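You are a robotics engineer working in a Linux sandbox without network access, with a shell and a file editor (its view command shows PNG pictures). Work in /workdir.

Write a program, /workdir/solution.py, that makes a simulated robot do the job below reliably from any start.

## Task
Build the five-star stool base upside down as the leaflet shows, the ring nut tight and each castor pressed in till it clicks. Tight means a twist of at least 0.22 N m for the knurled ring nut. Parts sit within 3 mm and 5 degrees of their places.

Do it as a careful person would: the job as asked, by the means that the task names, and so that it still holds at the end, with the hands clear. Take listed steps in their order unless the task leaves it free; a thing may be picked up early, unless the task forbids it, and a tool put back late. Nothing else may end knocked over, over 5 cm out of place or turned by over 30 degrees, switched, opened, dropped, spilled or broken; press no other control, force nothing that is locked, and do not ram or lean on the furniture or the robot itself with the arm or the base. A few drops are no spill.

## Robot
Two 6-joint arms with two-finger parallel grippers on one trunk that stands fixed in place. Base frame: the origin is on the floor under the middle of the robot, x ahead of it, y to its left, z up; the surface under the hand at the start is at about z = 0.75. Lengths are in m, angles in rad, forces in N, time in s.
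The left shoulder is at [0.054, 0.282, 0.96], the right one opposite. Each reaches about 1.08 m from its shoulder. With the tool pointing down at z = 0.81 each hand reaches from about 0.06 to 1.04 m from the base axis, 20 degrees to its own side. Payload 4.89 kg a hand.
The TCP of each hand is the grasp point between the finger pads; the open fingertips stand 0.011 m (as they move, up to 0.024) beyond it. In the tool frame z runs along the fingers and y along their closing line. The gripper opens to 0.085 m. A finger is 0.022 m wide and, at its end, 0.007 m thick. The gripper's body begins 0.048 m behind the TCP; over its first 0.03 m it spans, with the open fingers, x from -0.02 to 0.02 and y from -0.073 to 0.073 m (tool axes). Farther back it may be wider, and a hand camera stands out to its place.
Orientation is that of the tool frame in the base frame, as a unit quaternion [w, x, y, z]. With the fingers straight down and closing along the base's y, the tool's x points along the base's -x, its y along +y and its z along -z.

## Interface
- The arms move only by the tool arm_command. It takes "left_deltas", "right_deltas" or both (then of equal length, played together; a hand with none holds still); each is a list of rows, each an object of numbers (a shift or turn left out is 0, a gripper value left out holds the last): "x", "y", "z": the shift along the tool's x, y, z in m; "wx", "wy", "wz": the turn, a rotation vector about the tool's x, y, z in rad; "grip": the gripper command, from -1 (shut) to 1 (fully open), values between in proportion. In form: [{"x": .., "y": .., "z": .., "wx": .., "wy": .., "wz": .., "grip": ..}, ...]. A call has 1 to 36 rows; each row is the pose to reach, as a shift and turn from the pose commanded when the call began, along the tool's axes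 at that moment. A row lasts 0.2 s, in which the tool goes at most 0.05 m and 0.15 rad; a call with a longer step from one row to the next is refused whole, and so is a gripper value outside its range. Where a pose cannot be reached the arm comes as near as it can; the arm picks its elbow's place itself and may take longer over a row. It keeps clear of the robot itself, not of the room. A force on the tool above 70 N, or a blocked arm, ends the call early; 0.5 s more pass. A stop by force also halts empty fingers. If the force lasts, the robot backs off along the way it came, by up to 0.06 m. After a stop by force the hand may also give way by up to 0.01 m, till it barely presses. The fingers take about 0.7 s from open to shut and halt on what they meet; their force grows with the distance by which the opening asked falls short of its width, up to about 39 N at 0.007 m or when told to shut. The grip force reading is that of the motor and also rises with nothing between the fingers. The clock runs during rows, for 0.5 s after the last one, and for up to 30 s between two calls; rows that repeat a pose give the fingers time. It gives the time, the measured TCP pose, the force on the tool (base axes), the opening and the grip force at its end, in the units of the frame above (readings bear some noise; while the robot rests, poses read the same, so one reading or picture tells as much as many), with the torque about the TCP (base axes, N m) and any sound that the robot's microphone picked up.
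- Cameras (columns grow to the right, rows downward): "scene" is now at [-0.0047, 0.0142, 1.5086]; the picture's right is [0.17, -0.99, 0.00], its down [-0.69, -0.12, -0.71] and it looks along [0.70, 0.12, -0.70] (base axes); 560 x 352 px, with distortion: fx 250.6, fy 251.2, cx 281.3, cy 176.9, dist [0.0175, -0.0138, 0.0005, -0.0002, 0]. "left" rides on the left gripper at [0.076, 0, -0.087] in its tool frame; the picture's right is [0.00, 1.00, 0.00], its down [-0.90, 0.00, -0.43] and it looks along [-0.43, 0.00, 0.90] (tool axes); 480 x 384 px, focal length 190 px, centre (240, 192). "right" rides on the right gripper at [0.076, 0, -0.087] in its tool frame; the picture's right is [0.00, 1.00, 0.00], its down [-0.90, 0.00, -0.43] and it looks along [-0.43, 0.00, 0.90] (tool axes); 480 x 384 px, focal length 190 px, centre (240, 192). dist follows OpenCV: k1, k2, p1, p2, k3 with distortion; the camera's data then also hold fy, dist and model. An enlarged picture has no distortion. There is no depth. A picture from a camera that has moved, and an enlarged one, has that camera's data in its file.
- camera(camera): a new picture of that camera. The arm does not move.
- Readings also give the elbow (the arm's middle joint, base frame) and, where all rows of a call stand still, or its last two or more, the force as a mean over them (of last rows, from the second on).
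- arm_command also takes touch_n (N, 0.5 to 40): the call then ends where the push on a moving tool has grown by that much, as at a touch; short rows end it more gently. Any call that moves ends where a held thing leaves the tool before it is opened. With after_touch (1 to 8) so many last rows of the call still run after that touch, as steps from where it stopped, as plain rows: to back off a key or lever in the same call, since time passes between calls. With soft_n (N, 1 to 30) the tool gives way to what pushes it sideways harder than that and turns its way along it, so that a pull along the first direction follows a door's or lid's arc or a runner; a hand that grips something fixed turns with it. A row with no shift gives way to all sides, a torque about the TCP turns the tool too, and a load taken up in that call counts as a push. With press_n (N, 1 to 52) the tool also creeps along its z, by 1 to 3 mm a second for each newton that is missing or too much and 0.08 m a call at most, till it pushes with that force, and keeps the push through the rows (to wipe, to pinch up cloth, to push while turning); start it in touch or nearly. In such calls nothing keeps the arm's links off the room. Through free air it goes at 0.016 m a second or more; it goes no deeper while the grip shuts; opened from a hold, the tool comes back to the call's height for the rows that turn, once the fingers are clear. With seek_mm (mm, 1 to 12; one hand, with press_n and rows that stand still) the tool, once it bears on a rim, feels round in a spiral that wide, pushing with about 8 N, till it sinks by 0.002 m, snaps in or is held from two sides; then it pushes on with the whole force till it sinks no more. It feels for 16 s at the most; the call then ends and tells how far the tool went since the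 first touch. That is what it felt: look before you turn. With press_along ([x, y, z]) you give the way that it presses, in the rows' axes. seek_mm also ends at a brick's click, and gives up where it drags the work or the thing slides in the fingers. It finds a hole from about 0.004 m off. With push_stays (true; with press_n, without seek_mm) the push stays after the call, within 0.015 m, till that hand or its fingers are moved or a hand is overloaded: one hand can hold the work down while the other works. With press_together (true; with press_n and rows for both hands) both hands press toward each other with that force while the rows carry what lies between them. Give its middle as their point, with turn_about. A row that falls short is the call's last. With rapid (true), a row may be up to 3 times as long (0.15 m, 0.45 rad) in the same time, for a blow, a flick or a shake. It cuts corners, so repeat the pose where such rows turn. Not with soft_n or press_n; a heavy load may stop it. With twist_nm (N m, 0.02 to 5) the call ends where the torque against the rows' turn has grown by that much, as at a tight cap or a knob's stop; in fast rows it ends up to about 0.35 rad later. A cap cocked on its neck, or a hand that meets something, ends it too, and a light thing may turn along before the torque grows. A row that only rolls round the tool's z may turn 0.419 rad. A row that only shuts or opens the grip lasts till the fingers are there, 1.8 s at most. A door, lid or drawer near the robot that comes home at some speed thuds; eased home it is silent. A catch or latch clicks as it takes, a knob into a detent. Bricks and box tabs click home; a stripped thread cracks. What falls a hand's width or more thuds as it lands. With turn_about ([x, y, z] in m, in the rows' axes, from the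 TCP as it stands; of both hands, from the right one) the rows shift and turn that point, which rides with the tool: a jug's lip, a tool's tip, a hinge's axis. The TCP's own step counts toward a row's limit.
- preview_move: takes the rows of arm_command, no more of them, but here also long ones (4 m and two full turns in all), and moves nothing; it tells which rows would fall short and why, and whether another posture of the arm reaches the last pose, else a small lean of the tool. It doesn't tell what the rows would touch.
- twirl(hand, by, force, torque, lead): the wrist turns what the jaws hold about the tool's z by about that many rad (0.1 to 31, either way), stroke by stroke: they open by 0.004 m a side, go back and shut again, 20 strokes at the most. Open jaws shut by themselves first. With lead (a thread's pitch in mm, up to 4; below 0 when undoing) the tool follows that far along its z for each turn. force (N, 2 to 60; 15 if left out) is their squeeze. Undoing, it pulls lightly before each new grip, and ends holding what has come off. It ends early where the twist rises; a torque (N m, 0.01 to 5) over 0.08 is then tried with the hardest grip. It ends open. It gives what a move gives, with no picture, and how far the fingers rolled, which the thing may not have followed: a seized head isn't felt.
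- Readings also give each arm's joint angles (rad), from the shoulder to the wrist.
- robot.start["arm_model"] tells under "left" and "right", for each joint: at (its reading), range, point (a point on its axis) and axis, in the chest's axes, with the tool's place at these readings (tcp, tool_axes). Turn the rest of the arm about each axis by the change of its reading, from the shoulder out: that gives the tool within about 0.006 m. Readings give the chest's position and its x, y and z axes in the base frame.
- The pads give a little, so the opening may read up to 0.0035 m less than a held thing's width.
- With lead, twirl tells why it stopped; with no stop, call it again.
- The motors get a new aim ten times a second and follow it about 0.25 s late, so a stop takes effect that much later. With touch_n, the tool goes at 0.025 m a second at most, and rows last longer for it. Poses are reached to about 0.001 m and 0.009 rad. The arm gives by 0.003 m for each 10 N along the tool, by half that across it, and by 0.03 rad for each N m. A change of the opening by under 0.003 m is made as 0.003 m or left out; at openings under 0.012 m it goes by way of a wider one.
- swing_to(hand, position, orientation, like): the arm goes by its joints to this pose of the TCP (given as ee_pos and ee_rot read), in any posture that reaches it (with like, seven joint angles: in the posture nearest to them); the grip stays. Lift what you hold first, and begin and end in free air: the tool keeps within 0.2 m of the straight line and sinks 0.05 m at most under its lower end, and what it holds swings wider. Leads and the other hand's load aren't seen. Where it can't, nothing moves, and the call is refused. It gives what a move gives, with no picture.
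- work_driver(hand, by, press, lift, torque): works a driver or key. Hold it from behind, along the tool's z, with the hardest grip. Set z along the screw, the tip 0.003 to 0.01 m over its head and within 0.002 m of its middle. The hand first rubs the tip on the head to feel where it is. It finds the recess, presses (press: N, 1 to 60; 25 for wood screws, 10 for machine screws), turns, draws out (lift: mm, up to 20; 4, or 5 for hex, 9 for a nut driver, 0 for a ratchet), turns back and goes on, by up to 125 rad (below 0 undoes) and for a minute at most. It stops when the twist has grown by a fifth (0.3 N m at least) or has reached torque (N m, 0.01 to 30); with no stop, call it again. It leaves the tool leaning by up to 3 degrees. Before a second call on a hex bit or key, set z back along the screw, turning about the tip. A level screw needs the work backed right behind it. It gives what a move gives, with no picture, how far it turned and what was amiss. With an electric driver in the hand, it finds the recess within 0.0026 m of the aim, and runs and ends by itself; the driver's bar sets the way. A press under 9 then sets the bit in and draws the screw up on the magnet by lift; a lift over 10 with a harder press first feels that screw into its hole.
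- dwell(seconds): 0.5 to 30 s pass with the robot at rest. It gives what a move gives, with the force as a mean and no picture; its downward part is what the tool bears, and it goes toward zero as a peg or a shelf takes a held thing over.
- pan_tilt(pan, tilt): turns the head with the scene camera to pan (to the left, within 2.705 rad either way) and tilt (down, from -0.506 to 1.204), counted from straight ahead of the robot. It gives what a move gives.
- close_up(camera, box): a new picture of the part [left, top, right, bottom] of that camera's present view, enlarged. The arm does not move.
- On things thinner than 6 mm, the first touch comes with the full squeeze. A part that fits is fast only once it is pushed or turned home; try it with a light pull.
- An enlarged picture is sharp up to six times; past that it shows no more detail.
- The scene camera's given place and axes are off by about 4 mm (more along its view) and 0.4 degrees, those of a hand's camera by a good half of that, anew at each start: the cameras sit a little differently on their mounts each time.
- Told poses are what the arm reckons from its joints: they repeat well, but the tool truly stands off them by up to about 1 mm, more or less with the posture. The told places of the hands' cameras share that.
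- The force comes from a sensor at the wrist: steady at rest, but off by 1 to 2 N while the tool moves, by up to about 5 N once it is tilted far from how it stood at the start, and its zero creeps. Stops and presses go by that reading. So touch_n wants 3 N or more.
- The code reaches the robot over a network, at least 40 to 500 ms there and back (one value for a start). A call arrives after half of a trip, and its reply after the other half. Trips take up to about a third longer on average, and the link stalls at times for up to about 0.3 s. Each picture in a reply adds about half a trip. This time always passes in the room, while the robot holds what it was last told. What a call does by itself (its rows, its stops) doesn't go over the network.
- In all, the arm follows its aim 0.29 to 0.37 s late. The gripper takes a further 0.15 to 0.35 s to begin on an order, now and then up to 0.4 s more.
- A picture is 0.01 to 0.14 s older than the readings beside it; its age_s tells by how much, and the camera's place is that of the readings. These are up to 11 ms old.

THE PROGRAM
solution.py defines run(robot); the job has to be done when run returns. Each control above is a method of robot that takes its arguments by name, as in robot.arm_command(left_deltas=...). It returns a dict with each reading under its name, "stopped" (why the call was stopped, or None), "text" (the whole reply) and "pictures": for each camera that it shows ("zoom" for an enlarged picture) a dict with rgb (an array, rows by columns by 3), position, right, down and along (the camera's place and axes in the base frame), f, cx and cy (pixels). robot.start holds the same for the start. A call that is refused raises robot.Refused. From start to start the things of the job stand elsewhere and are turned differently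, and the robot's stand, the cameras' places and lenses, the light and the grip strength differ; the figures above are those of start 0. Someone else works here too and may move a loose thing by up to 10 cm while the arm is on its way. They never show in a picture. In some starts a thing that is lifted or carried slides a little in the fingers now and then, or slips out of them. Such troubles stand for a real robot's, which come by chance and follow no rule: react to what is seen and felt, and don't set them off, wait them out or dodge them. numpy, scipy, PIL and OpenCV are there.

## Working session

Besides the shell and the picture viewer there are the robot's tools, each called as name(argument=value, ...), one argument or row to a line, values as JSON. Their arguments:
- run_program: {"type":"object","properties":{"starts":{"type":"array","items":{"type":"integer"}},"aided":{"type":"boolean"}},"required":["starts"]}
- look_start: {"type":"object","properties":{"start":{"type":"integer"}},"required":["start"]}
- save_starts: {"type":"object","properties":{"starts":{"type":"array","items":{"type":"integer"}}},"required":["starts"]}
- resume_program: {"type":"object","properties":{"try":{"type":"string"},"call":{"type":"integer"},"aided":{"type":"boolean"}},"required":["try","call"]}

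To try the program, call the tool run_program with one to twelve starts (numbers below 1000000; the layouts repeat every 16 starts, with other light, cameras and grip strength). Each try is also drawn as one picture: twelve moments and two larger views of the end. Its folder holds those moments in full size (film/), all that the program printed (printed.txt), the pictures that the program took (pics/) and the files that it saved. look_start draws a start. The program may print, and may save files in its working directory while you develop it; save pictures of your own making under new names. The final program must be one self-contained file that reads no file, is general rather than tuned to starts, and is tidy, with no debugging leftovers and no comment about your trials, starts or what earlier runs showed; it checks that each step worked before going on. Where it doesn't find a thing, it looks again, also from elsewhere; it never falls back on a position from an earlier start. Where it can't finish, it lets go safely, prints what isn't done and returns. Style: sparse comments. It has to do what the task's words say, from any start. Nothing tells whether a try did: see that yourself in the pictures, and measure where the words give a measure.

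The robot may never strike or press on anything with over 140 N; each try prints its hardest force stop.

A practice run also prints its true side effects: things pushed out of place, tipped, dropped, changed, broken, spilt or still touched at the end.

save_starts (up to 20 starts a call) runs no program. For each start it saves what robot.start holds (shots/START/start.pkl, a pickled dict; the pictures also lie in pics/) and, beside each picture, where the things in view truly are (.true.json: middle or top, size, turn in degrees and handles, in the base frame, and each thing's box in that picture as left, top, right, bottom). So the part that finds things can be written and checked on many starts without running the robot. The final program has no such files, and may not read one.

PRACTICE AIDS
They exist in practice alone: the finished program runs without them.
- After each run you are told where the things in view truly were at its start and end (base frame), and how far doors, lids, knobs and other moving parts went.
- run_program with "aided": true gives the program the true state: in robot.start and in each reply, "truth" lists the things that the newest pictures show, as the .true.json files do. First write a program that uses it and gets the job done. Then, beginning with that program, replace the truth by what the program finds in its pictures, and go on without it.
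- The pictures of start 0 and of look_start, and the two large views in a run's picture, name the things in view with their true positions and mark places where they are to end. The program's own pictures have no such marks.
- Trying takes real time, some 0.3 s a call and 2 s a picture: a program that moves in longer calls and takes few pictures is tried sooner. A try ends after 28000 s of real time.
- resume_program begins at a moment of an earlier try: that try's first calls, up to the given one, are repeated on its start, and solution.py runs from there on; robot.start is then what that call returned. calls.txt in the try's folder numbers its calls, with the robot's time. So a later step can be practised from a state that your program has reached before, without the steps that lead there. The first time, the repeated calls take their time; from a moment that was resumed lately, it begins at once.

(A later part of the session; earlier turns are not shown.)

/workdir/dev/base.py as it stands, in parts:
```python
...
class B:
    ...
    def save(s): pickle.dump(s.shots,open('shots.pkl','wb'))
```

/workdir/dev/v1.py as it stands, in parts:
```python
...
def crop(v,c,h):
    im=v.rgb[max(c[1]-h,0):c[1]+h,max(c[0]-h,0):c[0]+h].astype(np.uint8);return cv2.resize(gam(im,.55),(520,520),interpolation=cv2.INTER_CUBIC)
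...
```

run_program(
  starts=[1003,2004,3013,4006,5015,6008,7001,8010,9004,10013],
)

```text
start 1003: the program ran to its end; ended at 1269 s after 585 calls; force stops 0; side effects: none; picture: runs/040_start1003/film.png
truly, at the start (base frame, m): slotted hub middle [0.744, 0.207, 0.783], turned 170.0 degrees; aluminium leg middle [0.62, 0.579, 0.777], turned -91.0 degrees; nylon sleeve middle [0.585, -0.029, 0.771], turned 6.0 degrees; aluminium leg middle [0.676, 0.577, 0.777], turned -91.0 degrees; nylon sleeve middle [0.619, -0.145, 0.771], turned -136.0 degrees; aluminium leg middle [0.732, 0.576, 0.777], turned -91.0 degrees; nylon sleeve middle [0.736, -0.071, 0.771], turned 117.0 degrees; aluminium leg middle [0.788, 0.575, 0.777], turned -91.0 degrees; nylon sleeve middle [0.788, -0.054, 0.771], turned 113.0 degrees; aluminium leg middle [0.844, 0.573, 0.777], turned -91.0 degrees; nylon sleeve middle [0.952, 0.014, 0.762], turned -166.0 degrees; retaining plate middle [0.936, 0.616, 0.767], turned -91.0 degrees; push-in castor middle [0.603, -0.237, 0.781], turned 59.0 degrees; push-in castor middle [0.68, -0.113, 0.803], turned -90.0 degrees; push-in castor middle [0.68, -0.185, 0.783], turned 88.0 degrees; push-in castor middle [0.82, -0.113, 0.803], turned -90.0 degrees
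truly, at the end (base frame, m): slotted hub middle [0.733, 0.225, 0.783], turned 159.0 degrees; aluminium leg middle [0.768, 0.114, 0.768], turned -73.0 degrees; nylon sleeve middle [0.8, 0.412, 0.776], turned 41.0 degrees; aluminium leg middle [0.64, 0.301, 0.768], turned 143.0 degrees; nylon sleeve middle [0.791, 0.041, 0.776], turned -169.0 degrees; aluminium leg middle [0.775, 0.34, 0.768], turned 71.0 degrees; nylon sleeve middle [0.579, 0.346, 0.776], turned 155.0 degrees; aluminium leg middle [0.854, 0.225, 0.768], turned -1.0 degrees; nylon sleeve middle [0.575, 0.117, 0.776], turned 114.0 degrees; aluminium leg middle [0.637, 0.161, 0.768], turned -145.0 degrees; nylon sleeve middle [0.93, 0.224, 0.776], turned -151.0 degrees; retaining plate middle [0.735, 0.228, 0.794], turned -123.0 degrees; push-in castor middle [0.567, 0.355, 0.81], turned 143.0 degrees; push-in castor middle [0.805, 0.427, 0.81], turned 72.0 degrees; push-in castor middle [0.562, 0.108, 0.81], turned -145.0 degrees; push-in castor middle [0.795, 0.026, 0.81], turned -73.0 degrees
Trying again: a sleeve slipped out of the fingers.
The base is built.

start 2004: the program ran to its end; ended at 1348 s after 570 calls; force stops 0; side effects: none; picture: runs/040_start2004/film.png
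truly, at the start (base frame, m): slotted hub middle [0.722, 0.17, 0.783], turned 45.0 degrees; aluminium leg middle [0.631, 0.547, 0.777], turned -87.0 degrees; nylon sleeve middle [0.647, -0.109, 0.771], turned -91.0 degrees; aluminium leg middle [0.687, 0.55, 0.777], turned -87.0 degrees; nylon sleeve middle [0.736, -0.064, 0.771], turned -96.0 degrees; aluminium leg middle [0.743, 0.553, 0.777], turned -87.0 degrees; nylon sleeve middle [0.728, 0.01, 0.759], turned -175.0 degrees; aluminium leg middle [0.799, 0.557, 0.777], turned -87.0 degrees; nylon sleeve middle [0.976, -0.074, 0.762], turned 18.0 degrees; aluminium leg middle [0.855, 0.56, 0.777], turned -87.0 degrees; nylon sleeve middle [0.841, -0.027, 0.771], turned 49.0 degrees; retaining plate middle [0.943, 0.611, 0.767], turned -87.0 degrees; push-in castor middle [0.595, -0.209, 0.783], turned -14.0 degrees; push-in castor middle [0.713, -0.13, 0.785], turned 36.0 degrees; push-in castor middle [0.795, -0.203, 0.783], turned -1.0 degrees; push-in castor middle [0.866, -0.117, 0.785], turned 175.0 degrees
truly, at the end (base frame, m): slotted hub middle [0.719, 0.22, 0.783], turned 87.0 degrees; aluminium leg middle [0.754, 0.105, 0.768], turned -74.0 degrees; nylon sleeve middle [0.918, 0.211, 0.776], turned -62.0 degrees; aluminium leg middle [0.628, 0.293, 0.768], turned 143.0 degrees; nylon sleeve middle [0.789, 0.403, 0.776], turned -51.0 degrees; aluminium leg middle [0.764, 0.331, 0.768], turned 70.0 degrees; nylon sleeve middle [0.56, 0.112, 0.776], turned 121.0 degrees; aluminium leg middle [0.842, 0.214, 0.768], turned -2.0 degrees; nylon sleeve middle [0.775, 0.032, 0.776], turned 32.0 degrees; aluminium leg middle [0.623, 0.154, 0.768], turned -146.0 degrees; nylon sleeve middle [0.569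, 0.34, 0.776], turned 68.0 degrees; retaining plate middle [0.723, 0.218, 0.794], turned -122.0 degrees; push-in castor middle [0.78, 0.017, 0.81], turned -73.0 degrees; push-in castor middle [0.547, 0.103, 0.81], turned -145.0 degrees; push-in castor middle [0.933, 0.211, 0.81], turned -1.0 degrees; push-in castor middle [0.795, 0.417, 0.81], turned 70.0 degrees
Trying again: the fingers missed a hub.
The base is built.

start 3013: the program ran to its end; ended at 1154 s after 536 calls; force stops 0; side effects: none; picture: runs/040_start3013/film.png
truly, at the start (base frame, m): slotted hub middle [0.797, 0.175, 0.783], turned -60.0 degrees; aluminium leg middle [0.62, 0.446, 0.777], turned -88.0 degrees; nylon sleeve middle [0.762, -0.221, 0.771], turned -83.0 degrees; aluminium leg middle [0.676, 0.449, 0.777], turned -88.0 degrees; nylon sleeve middle [0.71, -0.11, 0.771], turned 2.0 degrees; aluminium leg middle [0.732, 0.451, 0.777], turned -88.0 degrees; nylon sleeve middle [0.746, -0.137, 0.771], turned -90.0 degrees; aluminium leg middle [0.788, 0.454, 0.777], turned -88.0 degrees; nylon sleeve middle [0.842, 0.013, 0.762], turned -88.0 degrees; aluminium leg middle [0.844, 0.456, 0.777], turned -88.0 degrees; nylon sleeve middle [0.848, -0.116, 0.771], turned -81.0 degrees; retaining plate middle [0.932, 0.505, 0.767], turned -88.0 degrees; push-in castor middle [0.654, -0.222, 0.783], turned -131.0 degrees; push-in castor middle [0.595, -0.185, 0.783], turned -41.0 degrees; push-in castor middle [0.661, -0.349, 0.777], turned -130.0 degrees; push-in castor middle [0.82, -0.213, 0.803], turned -90.0 degrees
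truly, at the end (base frame, m): slotted hub middle [0.721, 0.122, 0.783], turned -57.0 degrees; aluminium leg middle [0.75, 0.005, 0.768], turned -73.0 degrees; nylon sleeve middle [0.555, 0.012, 0.776], turned -67.0 degrees; aluminium leg middle [0.759, 0.232, 0.768], turned 70.0 degrees; nylon sleeve middle [0.785, 0.303, 0.776], turned 24.0 degrees; aluminium leg middle [0.625, 0.194, 0.768], turned 142.0 degrees; nylon sleeve middle [0.913, 0.113, 0.776], turned -73.0 degrees; aluminium leg middle [0.837, 0.115, 0.768], turned -2.0 degrees; nylon sleeve middle [0.565, 0.241, 0.776], turned -83.0 degrees; aluminium leg middle [0.618, 0.054, 0.768], turned -146.0 degrees; nylon sleeve middle [0.772, -0.067, 0.776], turned -75.0 degrees; retaining plate middle [0.718, 0.119, 0.794], turned -123.0 degrees; push-in castor middle [0.553, 0.251, 0.81], turned 143.0 degrees; push-in castor middle [0.789, 0.318, 0.81], turned 75.0 degrees; push-in castor middle [0.928, 0.113, 0.81], turned 0.0 degrees; push-in castor middle [0.776, -0.082, 0.81], turned -73.0 degrees
Trying again: the fingers missed a leg.
The base is built.

start 4006: the program ran to its end; ended at 1025 s after 530 calls; force stops 0; side effects: none; picture: runs/040_start4006/film.png
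truly, at the start (base frame, m): slotted hub middle [0.774, 0.265, 0.783], turned 127.0 degrees; aluminium leg middle [0.627, 0.544, 0.777], turned -86.0 degrees; nylon sleeve middle [0.629, -0.051, 0.771], turned -111.0 degrees; aluminium leg middle [0.683, 0.548, 0.777], turned -86.0 degrees; nylon sleeve middle [0.594, -0.137, 0.771], turned -3.0 degrees; aluminium leg middle [0.739, 0.552, 0.777], turned -86.0 degrees; nylon sleeve middle [0.758, -0.118, 0.771], turned 51.0 degrees; aluminium leg middle [0.795, 0.556, 0.777], turned -86.0 degrees; nylon sleeve middle [0.983, -0.009, 0.762], turned 146.0 degrees; aluminium leg middle [0.851, 0.559, 0.777], turned -86.0 degrees; nylon sleeve middle [0.951, -0.109, 0.759], turned -151.0 degrees; retaining plate middle [0.938, 0.611, 0.767], turned -86.0 degrees; push-in castor middle [0.607, -0.198, 0.803], turned -86.0 degrees; push-in castor middle [0.672, -0.121, 0.803], turned -86.0 degrees; push-in castor middle [0.738, -0.199, 0.783], turned 33.0 degrees; push-in castor middle [0.812, -0.111, 0.803], turned -86.0 degrees
truly, at the end (base frame, m): slotted hub middle [0.716, 0.219, 0.783], turned 88.0 degrees; aluminium leg middle [0.754, 0.104, 0.768], turned -73.0 degrees; nylon sleeve middle [0.789, 0.401, 0.776], turned -68.0 degrees; aluminium leg middle [0.627, 0.292, 0.768], turned 142.0 degrees; nylon sleeve middle [0.915, 0.212, 0.776], turned 20.0 degrees; aluminium leg middle [0.762, 0.33, 0.768], turned 69.0 degrees; nylon sleeve middle [0.568, 0.339, 0.776], turned 82.0 degrees; aluminium leg middle [0.839, 0.214, 0.768], turned -2.0 degrees; nylon sleeve middle [0.559, 0.111, 0.776], turned 141.0 degrees; aluminium leg middle [0.622, 0.152, 0.768], turned -146.0 degrees; nylon sleeve middle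 [0.776, 0.032, 0.776], turned -168.0 degrees; retaining plate middle [0.721, 0.22, 0.794], turned -127.0 degrees; push-in castor middle [0.555, 0.349, 0.81], turned 142.0 degrees; push-in castor middle [0.793, 0.416, 0.81], turned 74.0 degrees; push-in castor middle [0.93, 0.211, 0.81], turned -2.0 degrees; push-in castor middle [0.78, 0.017, 0.81], turned -73.0 degrees
The base is built.

start 5015: the program ran to its end; ended at 1331 s after 569 calls; force stops 0; side effects: none; picture: runs/040_start5015/film.png
truly, at the start (base frame, m): slotted hub middle [0.837, 0.177, 0.783], turned 84.0 degrees; aluminium leg middle [0.607, 0.524, 0.777], turned -90.0 degrees; nylon sleeve middle [0.618, -0.113, 0.771], turned 58.0 degrees; aluminium leg middle [0.663, 0.524, 0.777], turned -90.0 degrees; nylon sleeve middle [0.552, -0.094, 0.759], turned -95.0 degrees; aluminium leg middle [0.719, 0.524, 0.777], turned -90.0 degrees; nylon sleeve middle [0.652, -0.049, 0.762], turned -91.0 degrees; aluminium leg middle [0.775, 0.524, 0.777], turned -90.0 degrees; nylon sleeve middle [0.798, -0.088, 0.771], turned -45.0 degrees; aluminium leg middle [0.831, 0.524, 0.777], turned -90.0 degrees; nylon sleeve middle [0.894, -0.141, 0.771], turned 5.0 degrees; retaining plate middle [0.922, 0.57, 0.767], turned -90.0 degrees; push-in castor middle [0.654, -0.202, 0.783], turned -27.0 degrees; push-in castor middle [0.741, -0.162, 0.783], turned -15.0 degrees; push-in castor middle [0.794, -0.24, 0.783], turned 7.0 degrees; push-in castor middle [0.968, -0.177, 0.774], turned 125.0 degrees
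truly, at the end (base frame, m): slotted hub middle [0.725, 0.179, 0.783], turned 88.0 degrees; aluminium leg middle [0.634, 0.252, 0.768], turned 143.0 degrees; nylon sleeve middle [0.793, 0.363, 0.776], turned 101.0 degrees; aluminium leg middle [0.769, 0.292, 0.768], turned 71.0 degrees; aluminium leg middle [0.763, 0.064, 0.768], turned -73.0 degrees; nylon sleeve middle [0.574, 0.298, 0.776], turned -64.0 degrees; aluminium leg middle [0.848, 0.177, 0.768], turned -1.0 degrees; nylon sleeve middle [0.924, 0.176, 0.776], turned -31.0 degrees; aluminium leg middle [0.631, 0.112, 0.768], turned -146.0 degrees; nylon sleeve middle [0.786, -0.008, 0.776], turned 20.0 degrees; retaining plate middle [0.729, 0.178, 0.794], turned -123.0 degrees; push-in castor middle [0.562, 0.307, 0.81], turned 143.0 degrees; push-in castor middle [0.555, 0.06, 0.81], turned -145.0 degrees; push-in castor middle [0.94, 0.175, 0.81], turned -1.0 degrees; push-in castor middle [0.799, 0.378, 0.81], turned 71.0 degrees; push-in castor middle [0.79, -0.023, 0.81], turned -75.0 degrees
The base is built.

start 6008: the program ran to its end; ended at 1067 s after 523 calls; force stops 0; side effects: none; picture: runs/040_start6008/film.png
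truly, at the start (base frame, m): slotted hub middle [0.76, 0.262, 0.783], turned 96.0 degrees; aluminium leg middle [0.632, 0.628, 0.777], turned -90.0 degrees; nylon sleeve middle [0.554, 0.023, 0.76], turned -105.0 degrees; aluminium leg middle [0.688, 0.628, 0.777], turned -90.0 degrees; nylon sleeve middle [0.649, 0.052, 0.762], turned 20.0 degrees; aluminium leg middle [0.744, 0.628, 0.777], turned -90.0 degrees; nylon sleeve middle [0.722, 0.0, 0.771], turned -82.0 degrees; aluminium leg middle [0.8, 0.629, 0.777], turned -90.0 degrees; nylon sleeve middle [0.85, 0.099, 0.762], turned -14.0 degrees; aluminium leg middle [0.856, 0.629, 0.777], turned -90.0 degrees; nylon sleeve middle [0.89, 0.03, 0.771], turned 171.0 degrees; retaining plate middle [1.011, 0.683, 0.765], turned 100.0 degrees; push-in castor middle [0.549, -0.072, 0.778], turned -11.0 degrees; push-in castor middle [0.639, -0.043, 0.783], turned 8.0 degrees; push-in castor middle [0.723, -0.139, 0.783], turned 25.0 degrees; push-in castor middle [0.819, -0.063, 0.803], turned -90.0 degrees
truly, at the end (base frame, m): slotted hub middle [0.733, 0.281, 0.783], turned 85.0 degrees; aluminium leg middle [0.767, 0.165, 0.768], turned -75.0 degrees; nylon sleeve middle [0.787, 0.092, 0.776], turned -91.0 degrees; aluminium leg middle [0.783, 0.391, 0.768], turned 68.0 degrees; nylon sleeve middle [0.932, 0.266, 0.776], turned 41.0 degrees; aluminium leg middle [0.636, 0.218, 0.768], turned -148.0 degrees; nylon sleeve middle [0.588, 0.407, 0.776], turned -42.0 degrees; aluminium leg middle [0.856, 0.271, 0.768], turned -4.0 degrees; nylon sleeve middle [0.811, 0.461, 0.776], turned 7.0 degrees; aluminium leg middle [0.646, 0.358, 0.768], turned 140.0 degrees; nylon sleeve middle [0.572, 0.178,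 0.776], turned 168.0 degrees; retaining plate middle [0.736, 0.281, 0.794], turned 89.0 degrees; push-in castor middle [0.947, 0.265, 0.81], turned -3.0 degrees; push-in castor middle [0.791, 0.077, 0.81], turned -75.0 degrees; push-in castor middle [0.558, 0.17, 0.81], turned -147.0 degrees; push-in castor middle [0.817, 0.476, 0.81], turned 68.0 degrees
The base is built.

start 7001: the program ran to its end; ended at 1020 s after 512 calls; force stops 0; side effects: none; picture: runs/040_start7001/film.png
truly, at the start (base frame, m): slotted hub middle [0.759, 0.28, 0.783], turned -71.0 degrees; aluminium leg middle [0.599, 0.576, 0.777], turned -91.0 degrees; nylon sleeve middle [0.568, -0.227, 0.762], turned 180.0 degrees; aluminium leg middle [0.655, 0.574, 0.777], turned -91.0 degrees; nylon sleeve middle [0.764, -0.092, 0.771], turned 123.0 degrees; aluminium leg middle [0.711, 0.573, 0.777], turned -91.0 degrees; nylon sleeve middle [0.707, -0.024, 0.771], turned -139.0 degrees; aluminium leg middle [0.767, 0.572, 0.777], turned -91.0 degrees; nylon sleeve middle [0.794, 0.103, 0.762], turned -21.0 degrees; aluminium leg middle [0.823, 0.57, 0.777], turned -91.0 degrees; nylon sleeve middle [0.821, -0.017, 0.771], turned 165.0 degrees; retaining plate middle [0.979, 0.609, 0.765], turned -75.0 degrees; push-in castor middle [0.636, -0.188, 0.783], turned 55.0 degrees; push-in castor middle [0.712, -0.127, 0.783], turned -57.0 degrees; push-in castor middle [0.809, -0.202, 0.783], turned -67.0 degrees; push-in castor middle [0.82, -0.113, 0.803], turned -90.0 degrees
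truly, at the end (base frame, m): slotted hub middle [0.748, 0.249, 0.783], turned -77.0 degrees; aluminium leg middle [0.629, 0.219, 0.768], turned -165.0 degrees; nylon sleeve middle [0.925, 0.174, 0.776], turned -137.0 degrees; aluminium leg middle [0.681, 0.35, 0.768], turned 122.0 degrees; nylon sleeve middle [0.556, 0.199, 0.776], turned 135.0 degrees; aluminium leg middle [0.821, 0.34, 0.768], turned 51.0 degrees; nylon sleeve middle [0.869, 0.398, 0.776], turned -119.0 degrees; aluminium leg middle [0.855, 0.202, 0.768], turned -22.0 degrees; nylon sleeve middle [0.641, 0.414, 0.776], turned 7.0 degrees; aluminium leg middle [0.736, 0.129, 0.768], turned -93.0 degrees; nylon sleeve middle [0.732, 0.054, 0.776], turned 158.0 degrees; retaining plate middle [0.744, 0.248, 0.794], turned -145.0 degrees; push-in castor middle [0.54, 0.195, 0.81], turned -165.0 degrees; push-in castor middle [0.88, 0.41, 0.81], turned 49.0 degrees; push-in castor middle [0.632, 0.427, 0.81], turned 123.0 degrees; push-in castor middle [0.731, 0.038, 0.81], turned -93.0 degrees
The base is built.

start 8010: the program ran to its end; ended at 1323 s after 658 calls; force stops 0; side effects: none; picture: runs/040_start8010/film.png
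truly, at the start (base frame, m): slotted hub middle [0.744, 0.226, 0.783], turned -132.0 degrees; aluminium leg middle [0.61, 0.553, 0.777], turned -88.0 degrees; nylon sleeve middle [0.587, -0.039, 0.771], turned 32.0 degrees; aluminium leg middle [0.666, 0.554, 0.777], turned -88.0 degrees; nylon sleeve middle [0.684, -0.01, 0.771], turned -143.0 degrees; aluminium leg middle [0.722, 0.556, 0.777], turned -88.0 degrees; nylon sleeve middle [0.728, -0.112, 0.771], turned -81.0 degrees; aluminium leg middle [0.778, 0.557, 0.777], turned -88.0 degrees; nylon sleeve middle [0.838, 0.074, 0.762], turned 136.0 degrees; aluminium leg middle [0.834, 0.559, 0.777], turned -88.0 degrees; nylon sleeve middle [0.859, -0.068, 0.771], turned 54.0 degrees; retaining plate middle [0.924, 0.607, 0.767], turned -88.0 degrees; push-in castor middle [0.574, -0.241, 0.777], turned 131.0 degrees; push-in castor middle [0.618, -0.118, 0.783], turned 52.0 degrees; push-in castor middle [0.741, -0.199, 0.783], turned -7.0 degrees; push-in castor middle [1.001, -0.118, 0.774], turned 81.0 degrees
truly, at the end (base frame, m): slotted hub middle [0.732, 0.23, 0.783], turned -126.0 degrees; aluminium leg middle [0.633, 0.303, 0.768], turned 144.0 degrees; nylon sleeve middle [0.924, 0.24, 0.776], turned 61.0 degrees; aluminium leg middle [0.767, 0.345, 0.768], turned 71.0 degrees; nylon sleeve middle [0.573, 0.115, 0.776], turned -172.0 degrees; aluminium leg middle [0.766, 0.119, 0.768], turned -72.0 degrees; aluminium leg middle [0.848, 0.237, 0.768], turned 3.0 degrees; aluminium leg middle [0.633, 0.161, 0.768], turned -143.0 degrees; retaining plate middle [0.729, 0.232, 0.794], turned -110.0 degrees; push-in castor middle [0.797, 0.431, 0.81], turned 71.0 degrees; push-in castor middle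 [0.939, 0.241, 0.81], turned 2.0 degrees; push-in castor middle [0.561, 0.106, 0.81], turned -142.0 degrees; push-in castor middle [0.794, 0.032, 0.81], turned -72.0 degrees; push-in castor middle [0.559, 0.356, 0.81], turned 144.0 degrees; knurled ring nut middle [0.729, 0.232, 0.809], turned -26.0 degrees
Trying again: a castor is not in its seat.
Trying again: a castor slipped out of the fingers.
Trying again: a castor slipped out of the fingers.
Trying again: a castor slipped out of the fingers.
The base is built.

start 9004: the program ran to its end; ended at 1277 s after 588 calls; force stops 0; side effects: none; picture: runs/040_start9004/film.png
truly, at the start (base frame, m): slotted hub middle [0.79, 0.138, 0.783], turned -25.0 degrees; aluminium leg middle [0.608, 0.475, 0.777], turned -90.0 degrees; nylon sleeve middle [0.607, -0.183, 0.771], turned -74.0 degrees; aluminium leg middle [0.664, 0.475, 0.777], turned -90.0 degrees; nylon sleeve middle [0.773, -0.073, 0.76], turned 157.0 degrees; aluminium leg middle [0.72, 0.476, 0.777], turned -90.0 degrees; nylon sleeve middle [0.567, -0.106, 0.762], turned -33.0 degrees; aluminium leg middle [0.776, 0.476, 0.777], turned -90.0 degrees; nylon sleeve middle [0.988, -0.115, 0.762], turned -104.0 degrees; aluminium leg middle [0.832, 0.476, 0.777], turned -90.0 degrees; nylon sleeve middle [0.836, -0.118, 0.771], turned 50.0 degrees; retaining plate middle [0.922, 0.522, 0.767], turned -90.0 degrees; push-in castor middle [0.565, -0.301, 0.782], turned -22.0 degrees; push-in castor middle [0.751, -0.213, 0.783], turned -169.0 degrees; push-in castor middle [0.754, -0.307, 0.783], turned 12.0 degrees; push-in castor middle [0.82, -0.213, 0.803], turned -90.0 degrees
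truly, at the end (base frame, m): slotted hub middle [0.722, 0.132, 0.783], turned -58.0 degrees; aluminium leg middle [0.626, 0.204, 0.768], turned 142.0 degrees; aluminium leg middle [0.761, 0.242, 0.768], turned 70.0 degrees; nylon sleeve middle [0.787, 0.313, 0.776], turned 130.0 degrees; aluminium leg middle [0.751, 0.015, 0.768], turned -73.0 degrees; aluminium leg middle [0.838, 0.125, 0.768], turned -2.0 degrees; nylon sleeve middle [0.556, 0.023, 0.776], turned -80.0 degrees; aluminium leg middle [0.619, 0.065, 0.768], turned -146.0 degrees; nylon sleeve middle [0.773, -0.057, 0.776], turned 52.0 degrees; retaining plate middle [0.719, 0.129, 0.794], turned -124.0 degrees; push-in castor middle [0.554, 0.261, 0.81], turned 141.0 degrees; push-in castor middle [0.543, 0.014, 0.81], turned -146.0 degrees; push-in castor middle [0.792, 0.328, 0.81], turned 70.0 degrees; push-in castor middle [0.777, -0.072, 0.81], turned -73.0 degrees; push-in castor middle [0.929, 0.121, 0.81], turned -3.0 degrees; knurled ring nut middle [0.719, 0.13, 0.809], turned -130.0 degrees
Trying again: a castor slipped out of the fingers.
The base is built.

start 10013: the program ran to its end; ended at 1029 s after 536 calls; force stops 0; side effects: none; picture: runs/040_start10013/film.png
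truly, at the start (base frame, m): slotted hub middle [0.73, 0.26, 0.783], turned -146.0 degrees; aluminium leg middle [0.625, 0.561, 0.777], turned -90.0 degrees; nylon sleeve middle [0.552, -0.095, 0.76], turned 55.0 degrees; aluminium leg middle [0.681, 0.562, 0.777], turned -90.0 degrees; nylon sleeve middle [0.662, 0.012, 0.76], turned 148.0 degrees; aluminium leg middle [0.737, 0.562, 0.777], turned -90.0 degrees; nylon sleeve middle [0.615, -0.073, 0.771], turned 90.0 degrees; aluminium leg middle [0.793, 0.562, 0.777], turned -90.0 degrees; nylon sleeve middle [0.786, -0.045, 0.771], turned 60.0 degrees; aluminium leg middle [0.849, 0.563, 0.777], turned -90.0 degrees; nylon sleeve middle [0.944, 0.013, 0.762], turned -159.0 degrees; retaining plate middle [0.94, 0.609, 0.767], turned -90.0 degrees; push-in castor middle [0.562, -0.197, 0.78], turned 170.0 degrees; push-in castor middle [0.681, -0.139, 0.789], turned 71.0 degrees; push-in castor middle [0.664, -0.264, 0.774], turned 127.0 degrees; push-in castor middle [0.801, -0.151, 0.783], turned 159.0 degrees
truly, at the end (base frame, m): slotted hub middle [0.741, 0.222, 0.783], turned -128.0 degrees; aluminium leg middle [0.644, 0.298, 0.768], turned 143.0 degrees; nylon sleeve middle [0.579, 0.114, 0.776], turned 65.0 degrees; aluminium leg middle [0.778, 0.337, 0.768], turned 71.0 degrees; nylon sleeve middle [0.795, 0.038, 0.776], turned 93.0 degrees; aluminium leg middle [0.772, 0.11, 0.768], turned -73.0 degrees; aluminium leg middle [0.857, 0.222, 0.768], turned -1.0 degrees; nylon sleeve middle [0.583, 0.343, 0.776], turned 82.0 degrees; aluminium leg middle [0.64, 0.157, 0.768], turned -145.0 degrees; nylon sleeve middle [0.933, 0.221, 0.776], turned -141.0 degrees; retaining plate middle [0.739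, 0.225, 0.794], turned -117.0 degrees; push-in castor middle [0.949, 0.221, 0.81], turned -1.0 degrees; push-in castor middle [0.565, 0.106, 0.81], turned -149.0 degrees; push-in castor middle [0.571, 0.353, 0.81], turned 144.0 degrees; push-in castor middle [0.808, 0.423, 0.81], turned 71.0 degrees; push-in castor middle [0.8, 0.023, 0.81], turned -73.0 degrees
The base is built.
```

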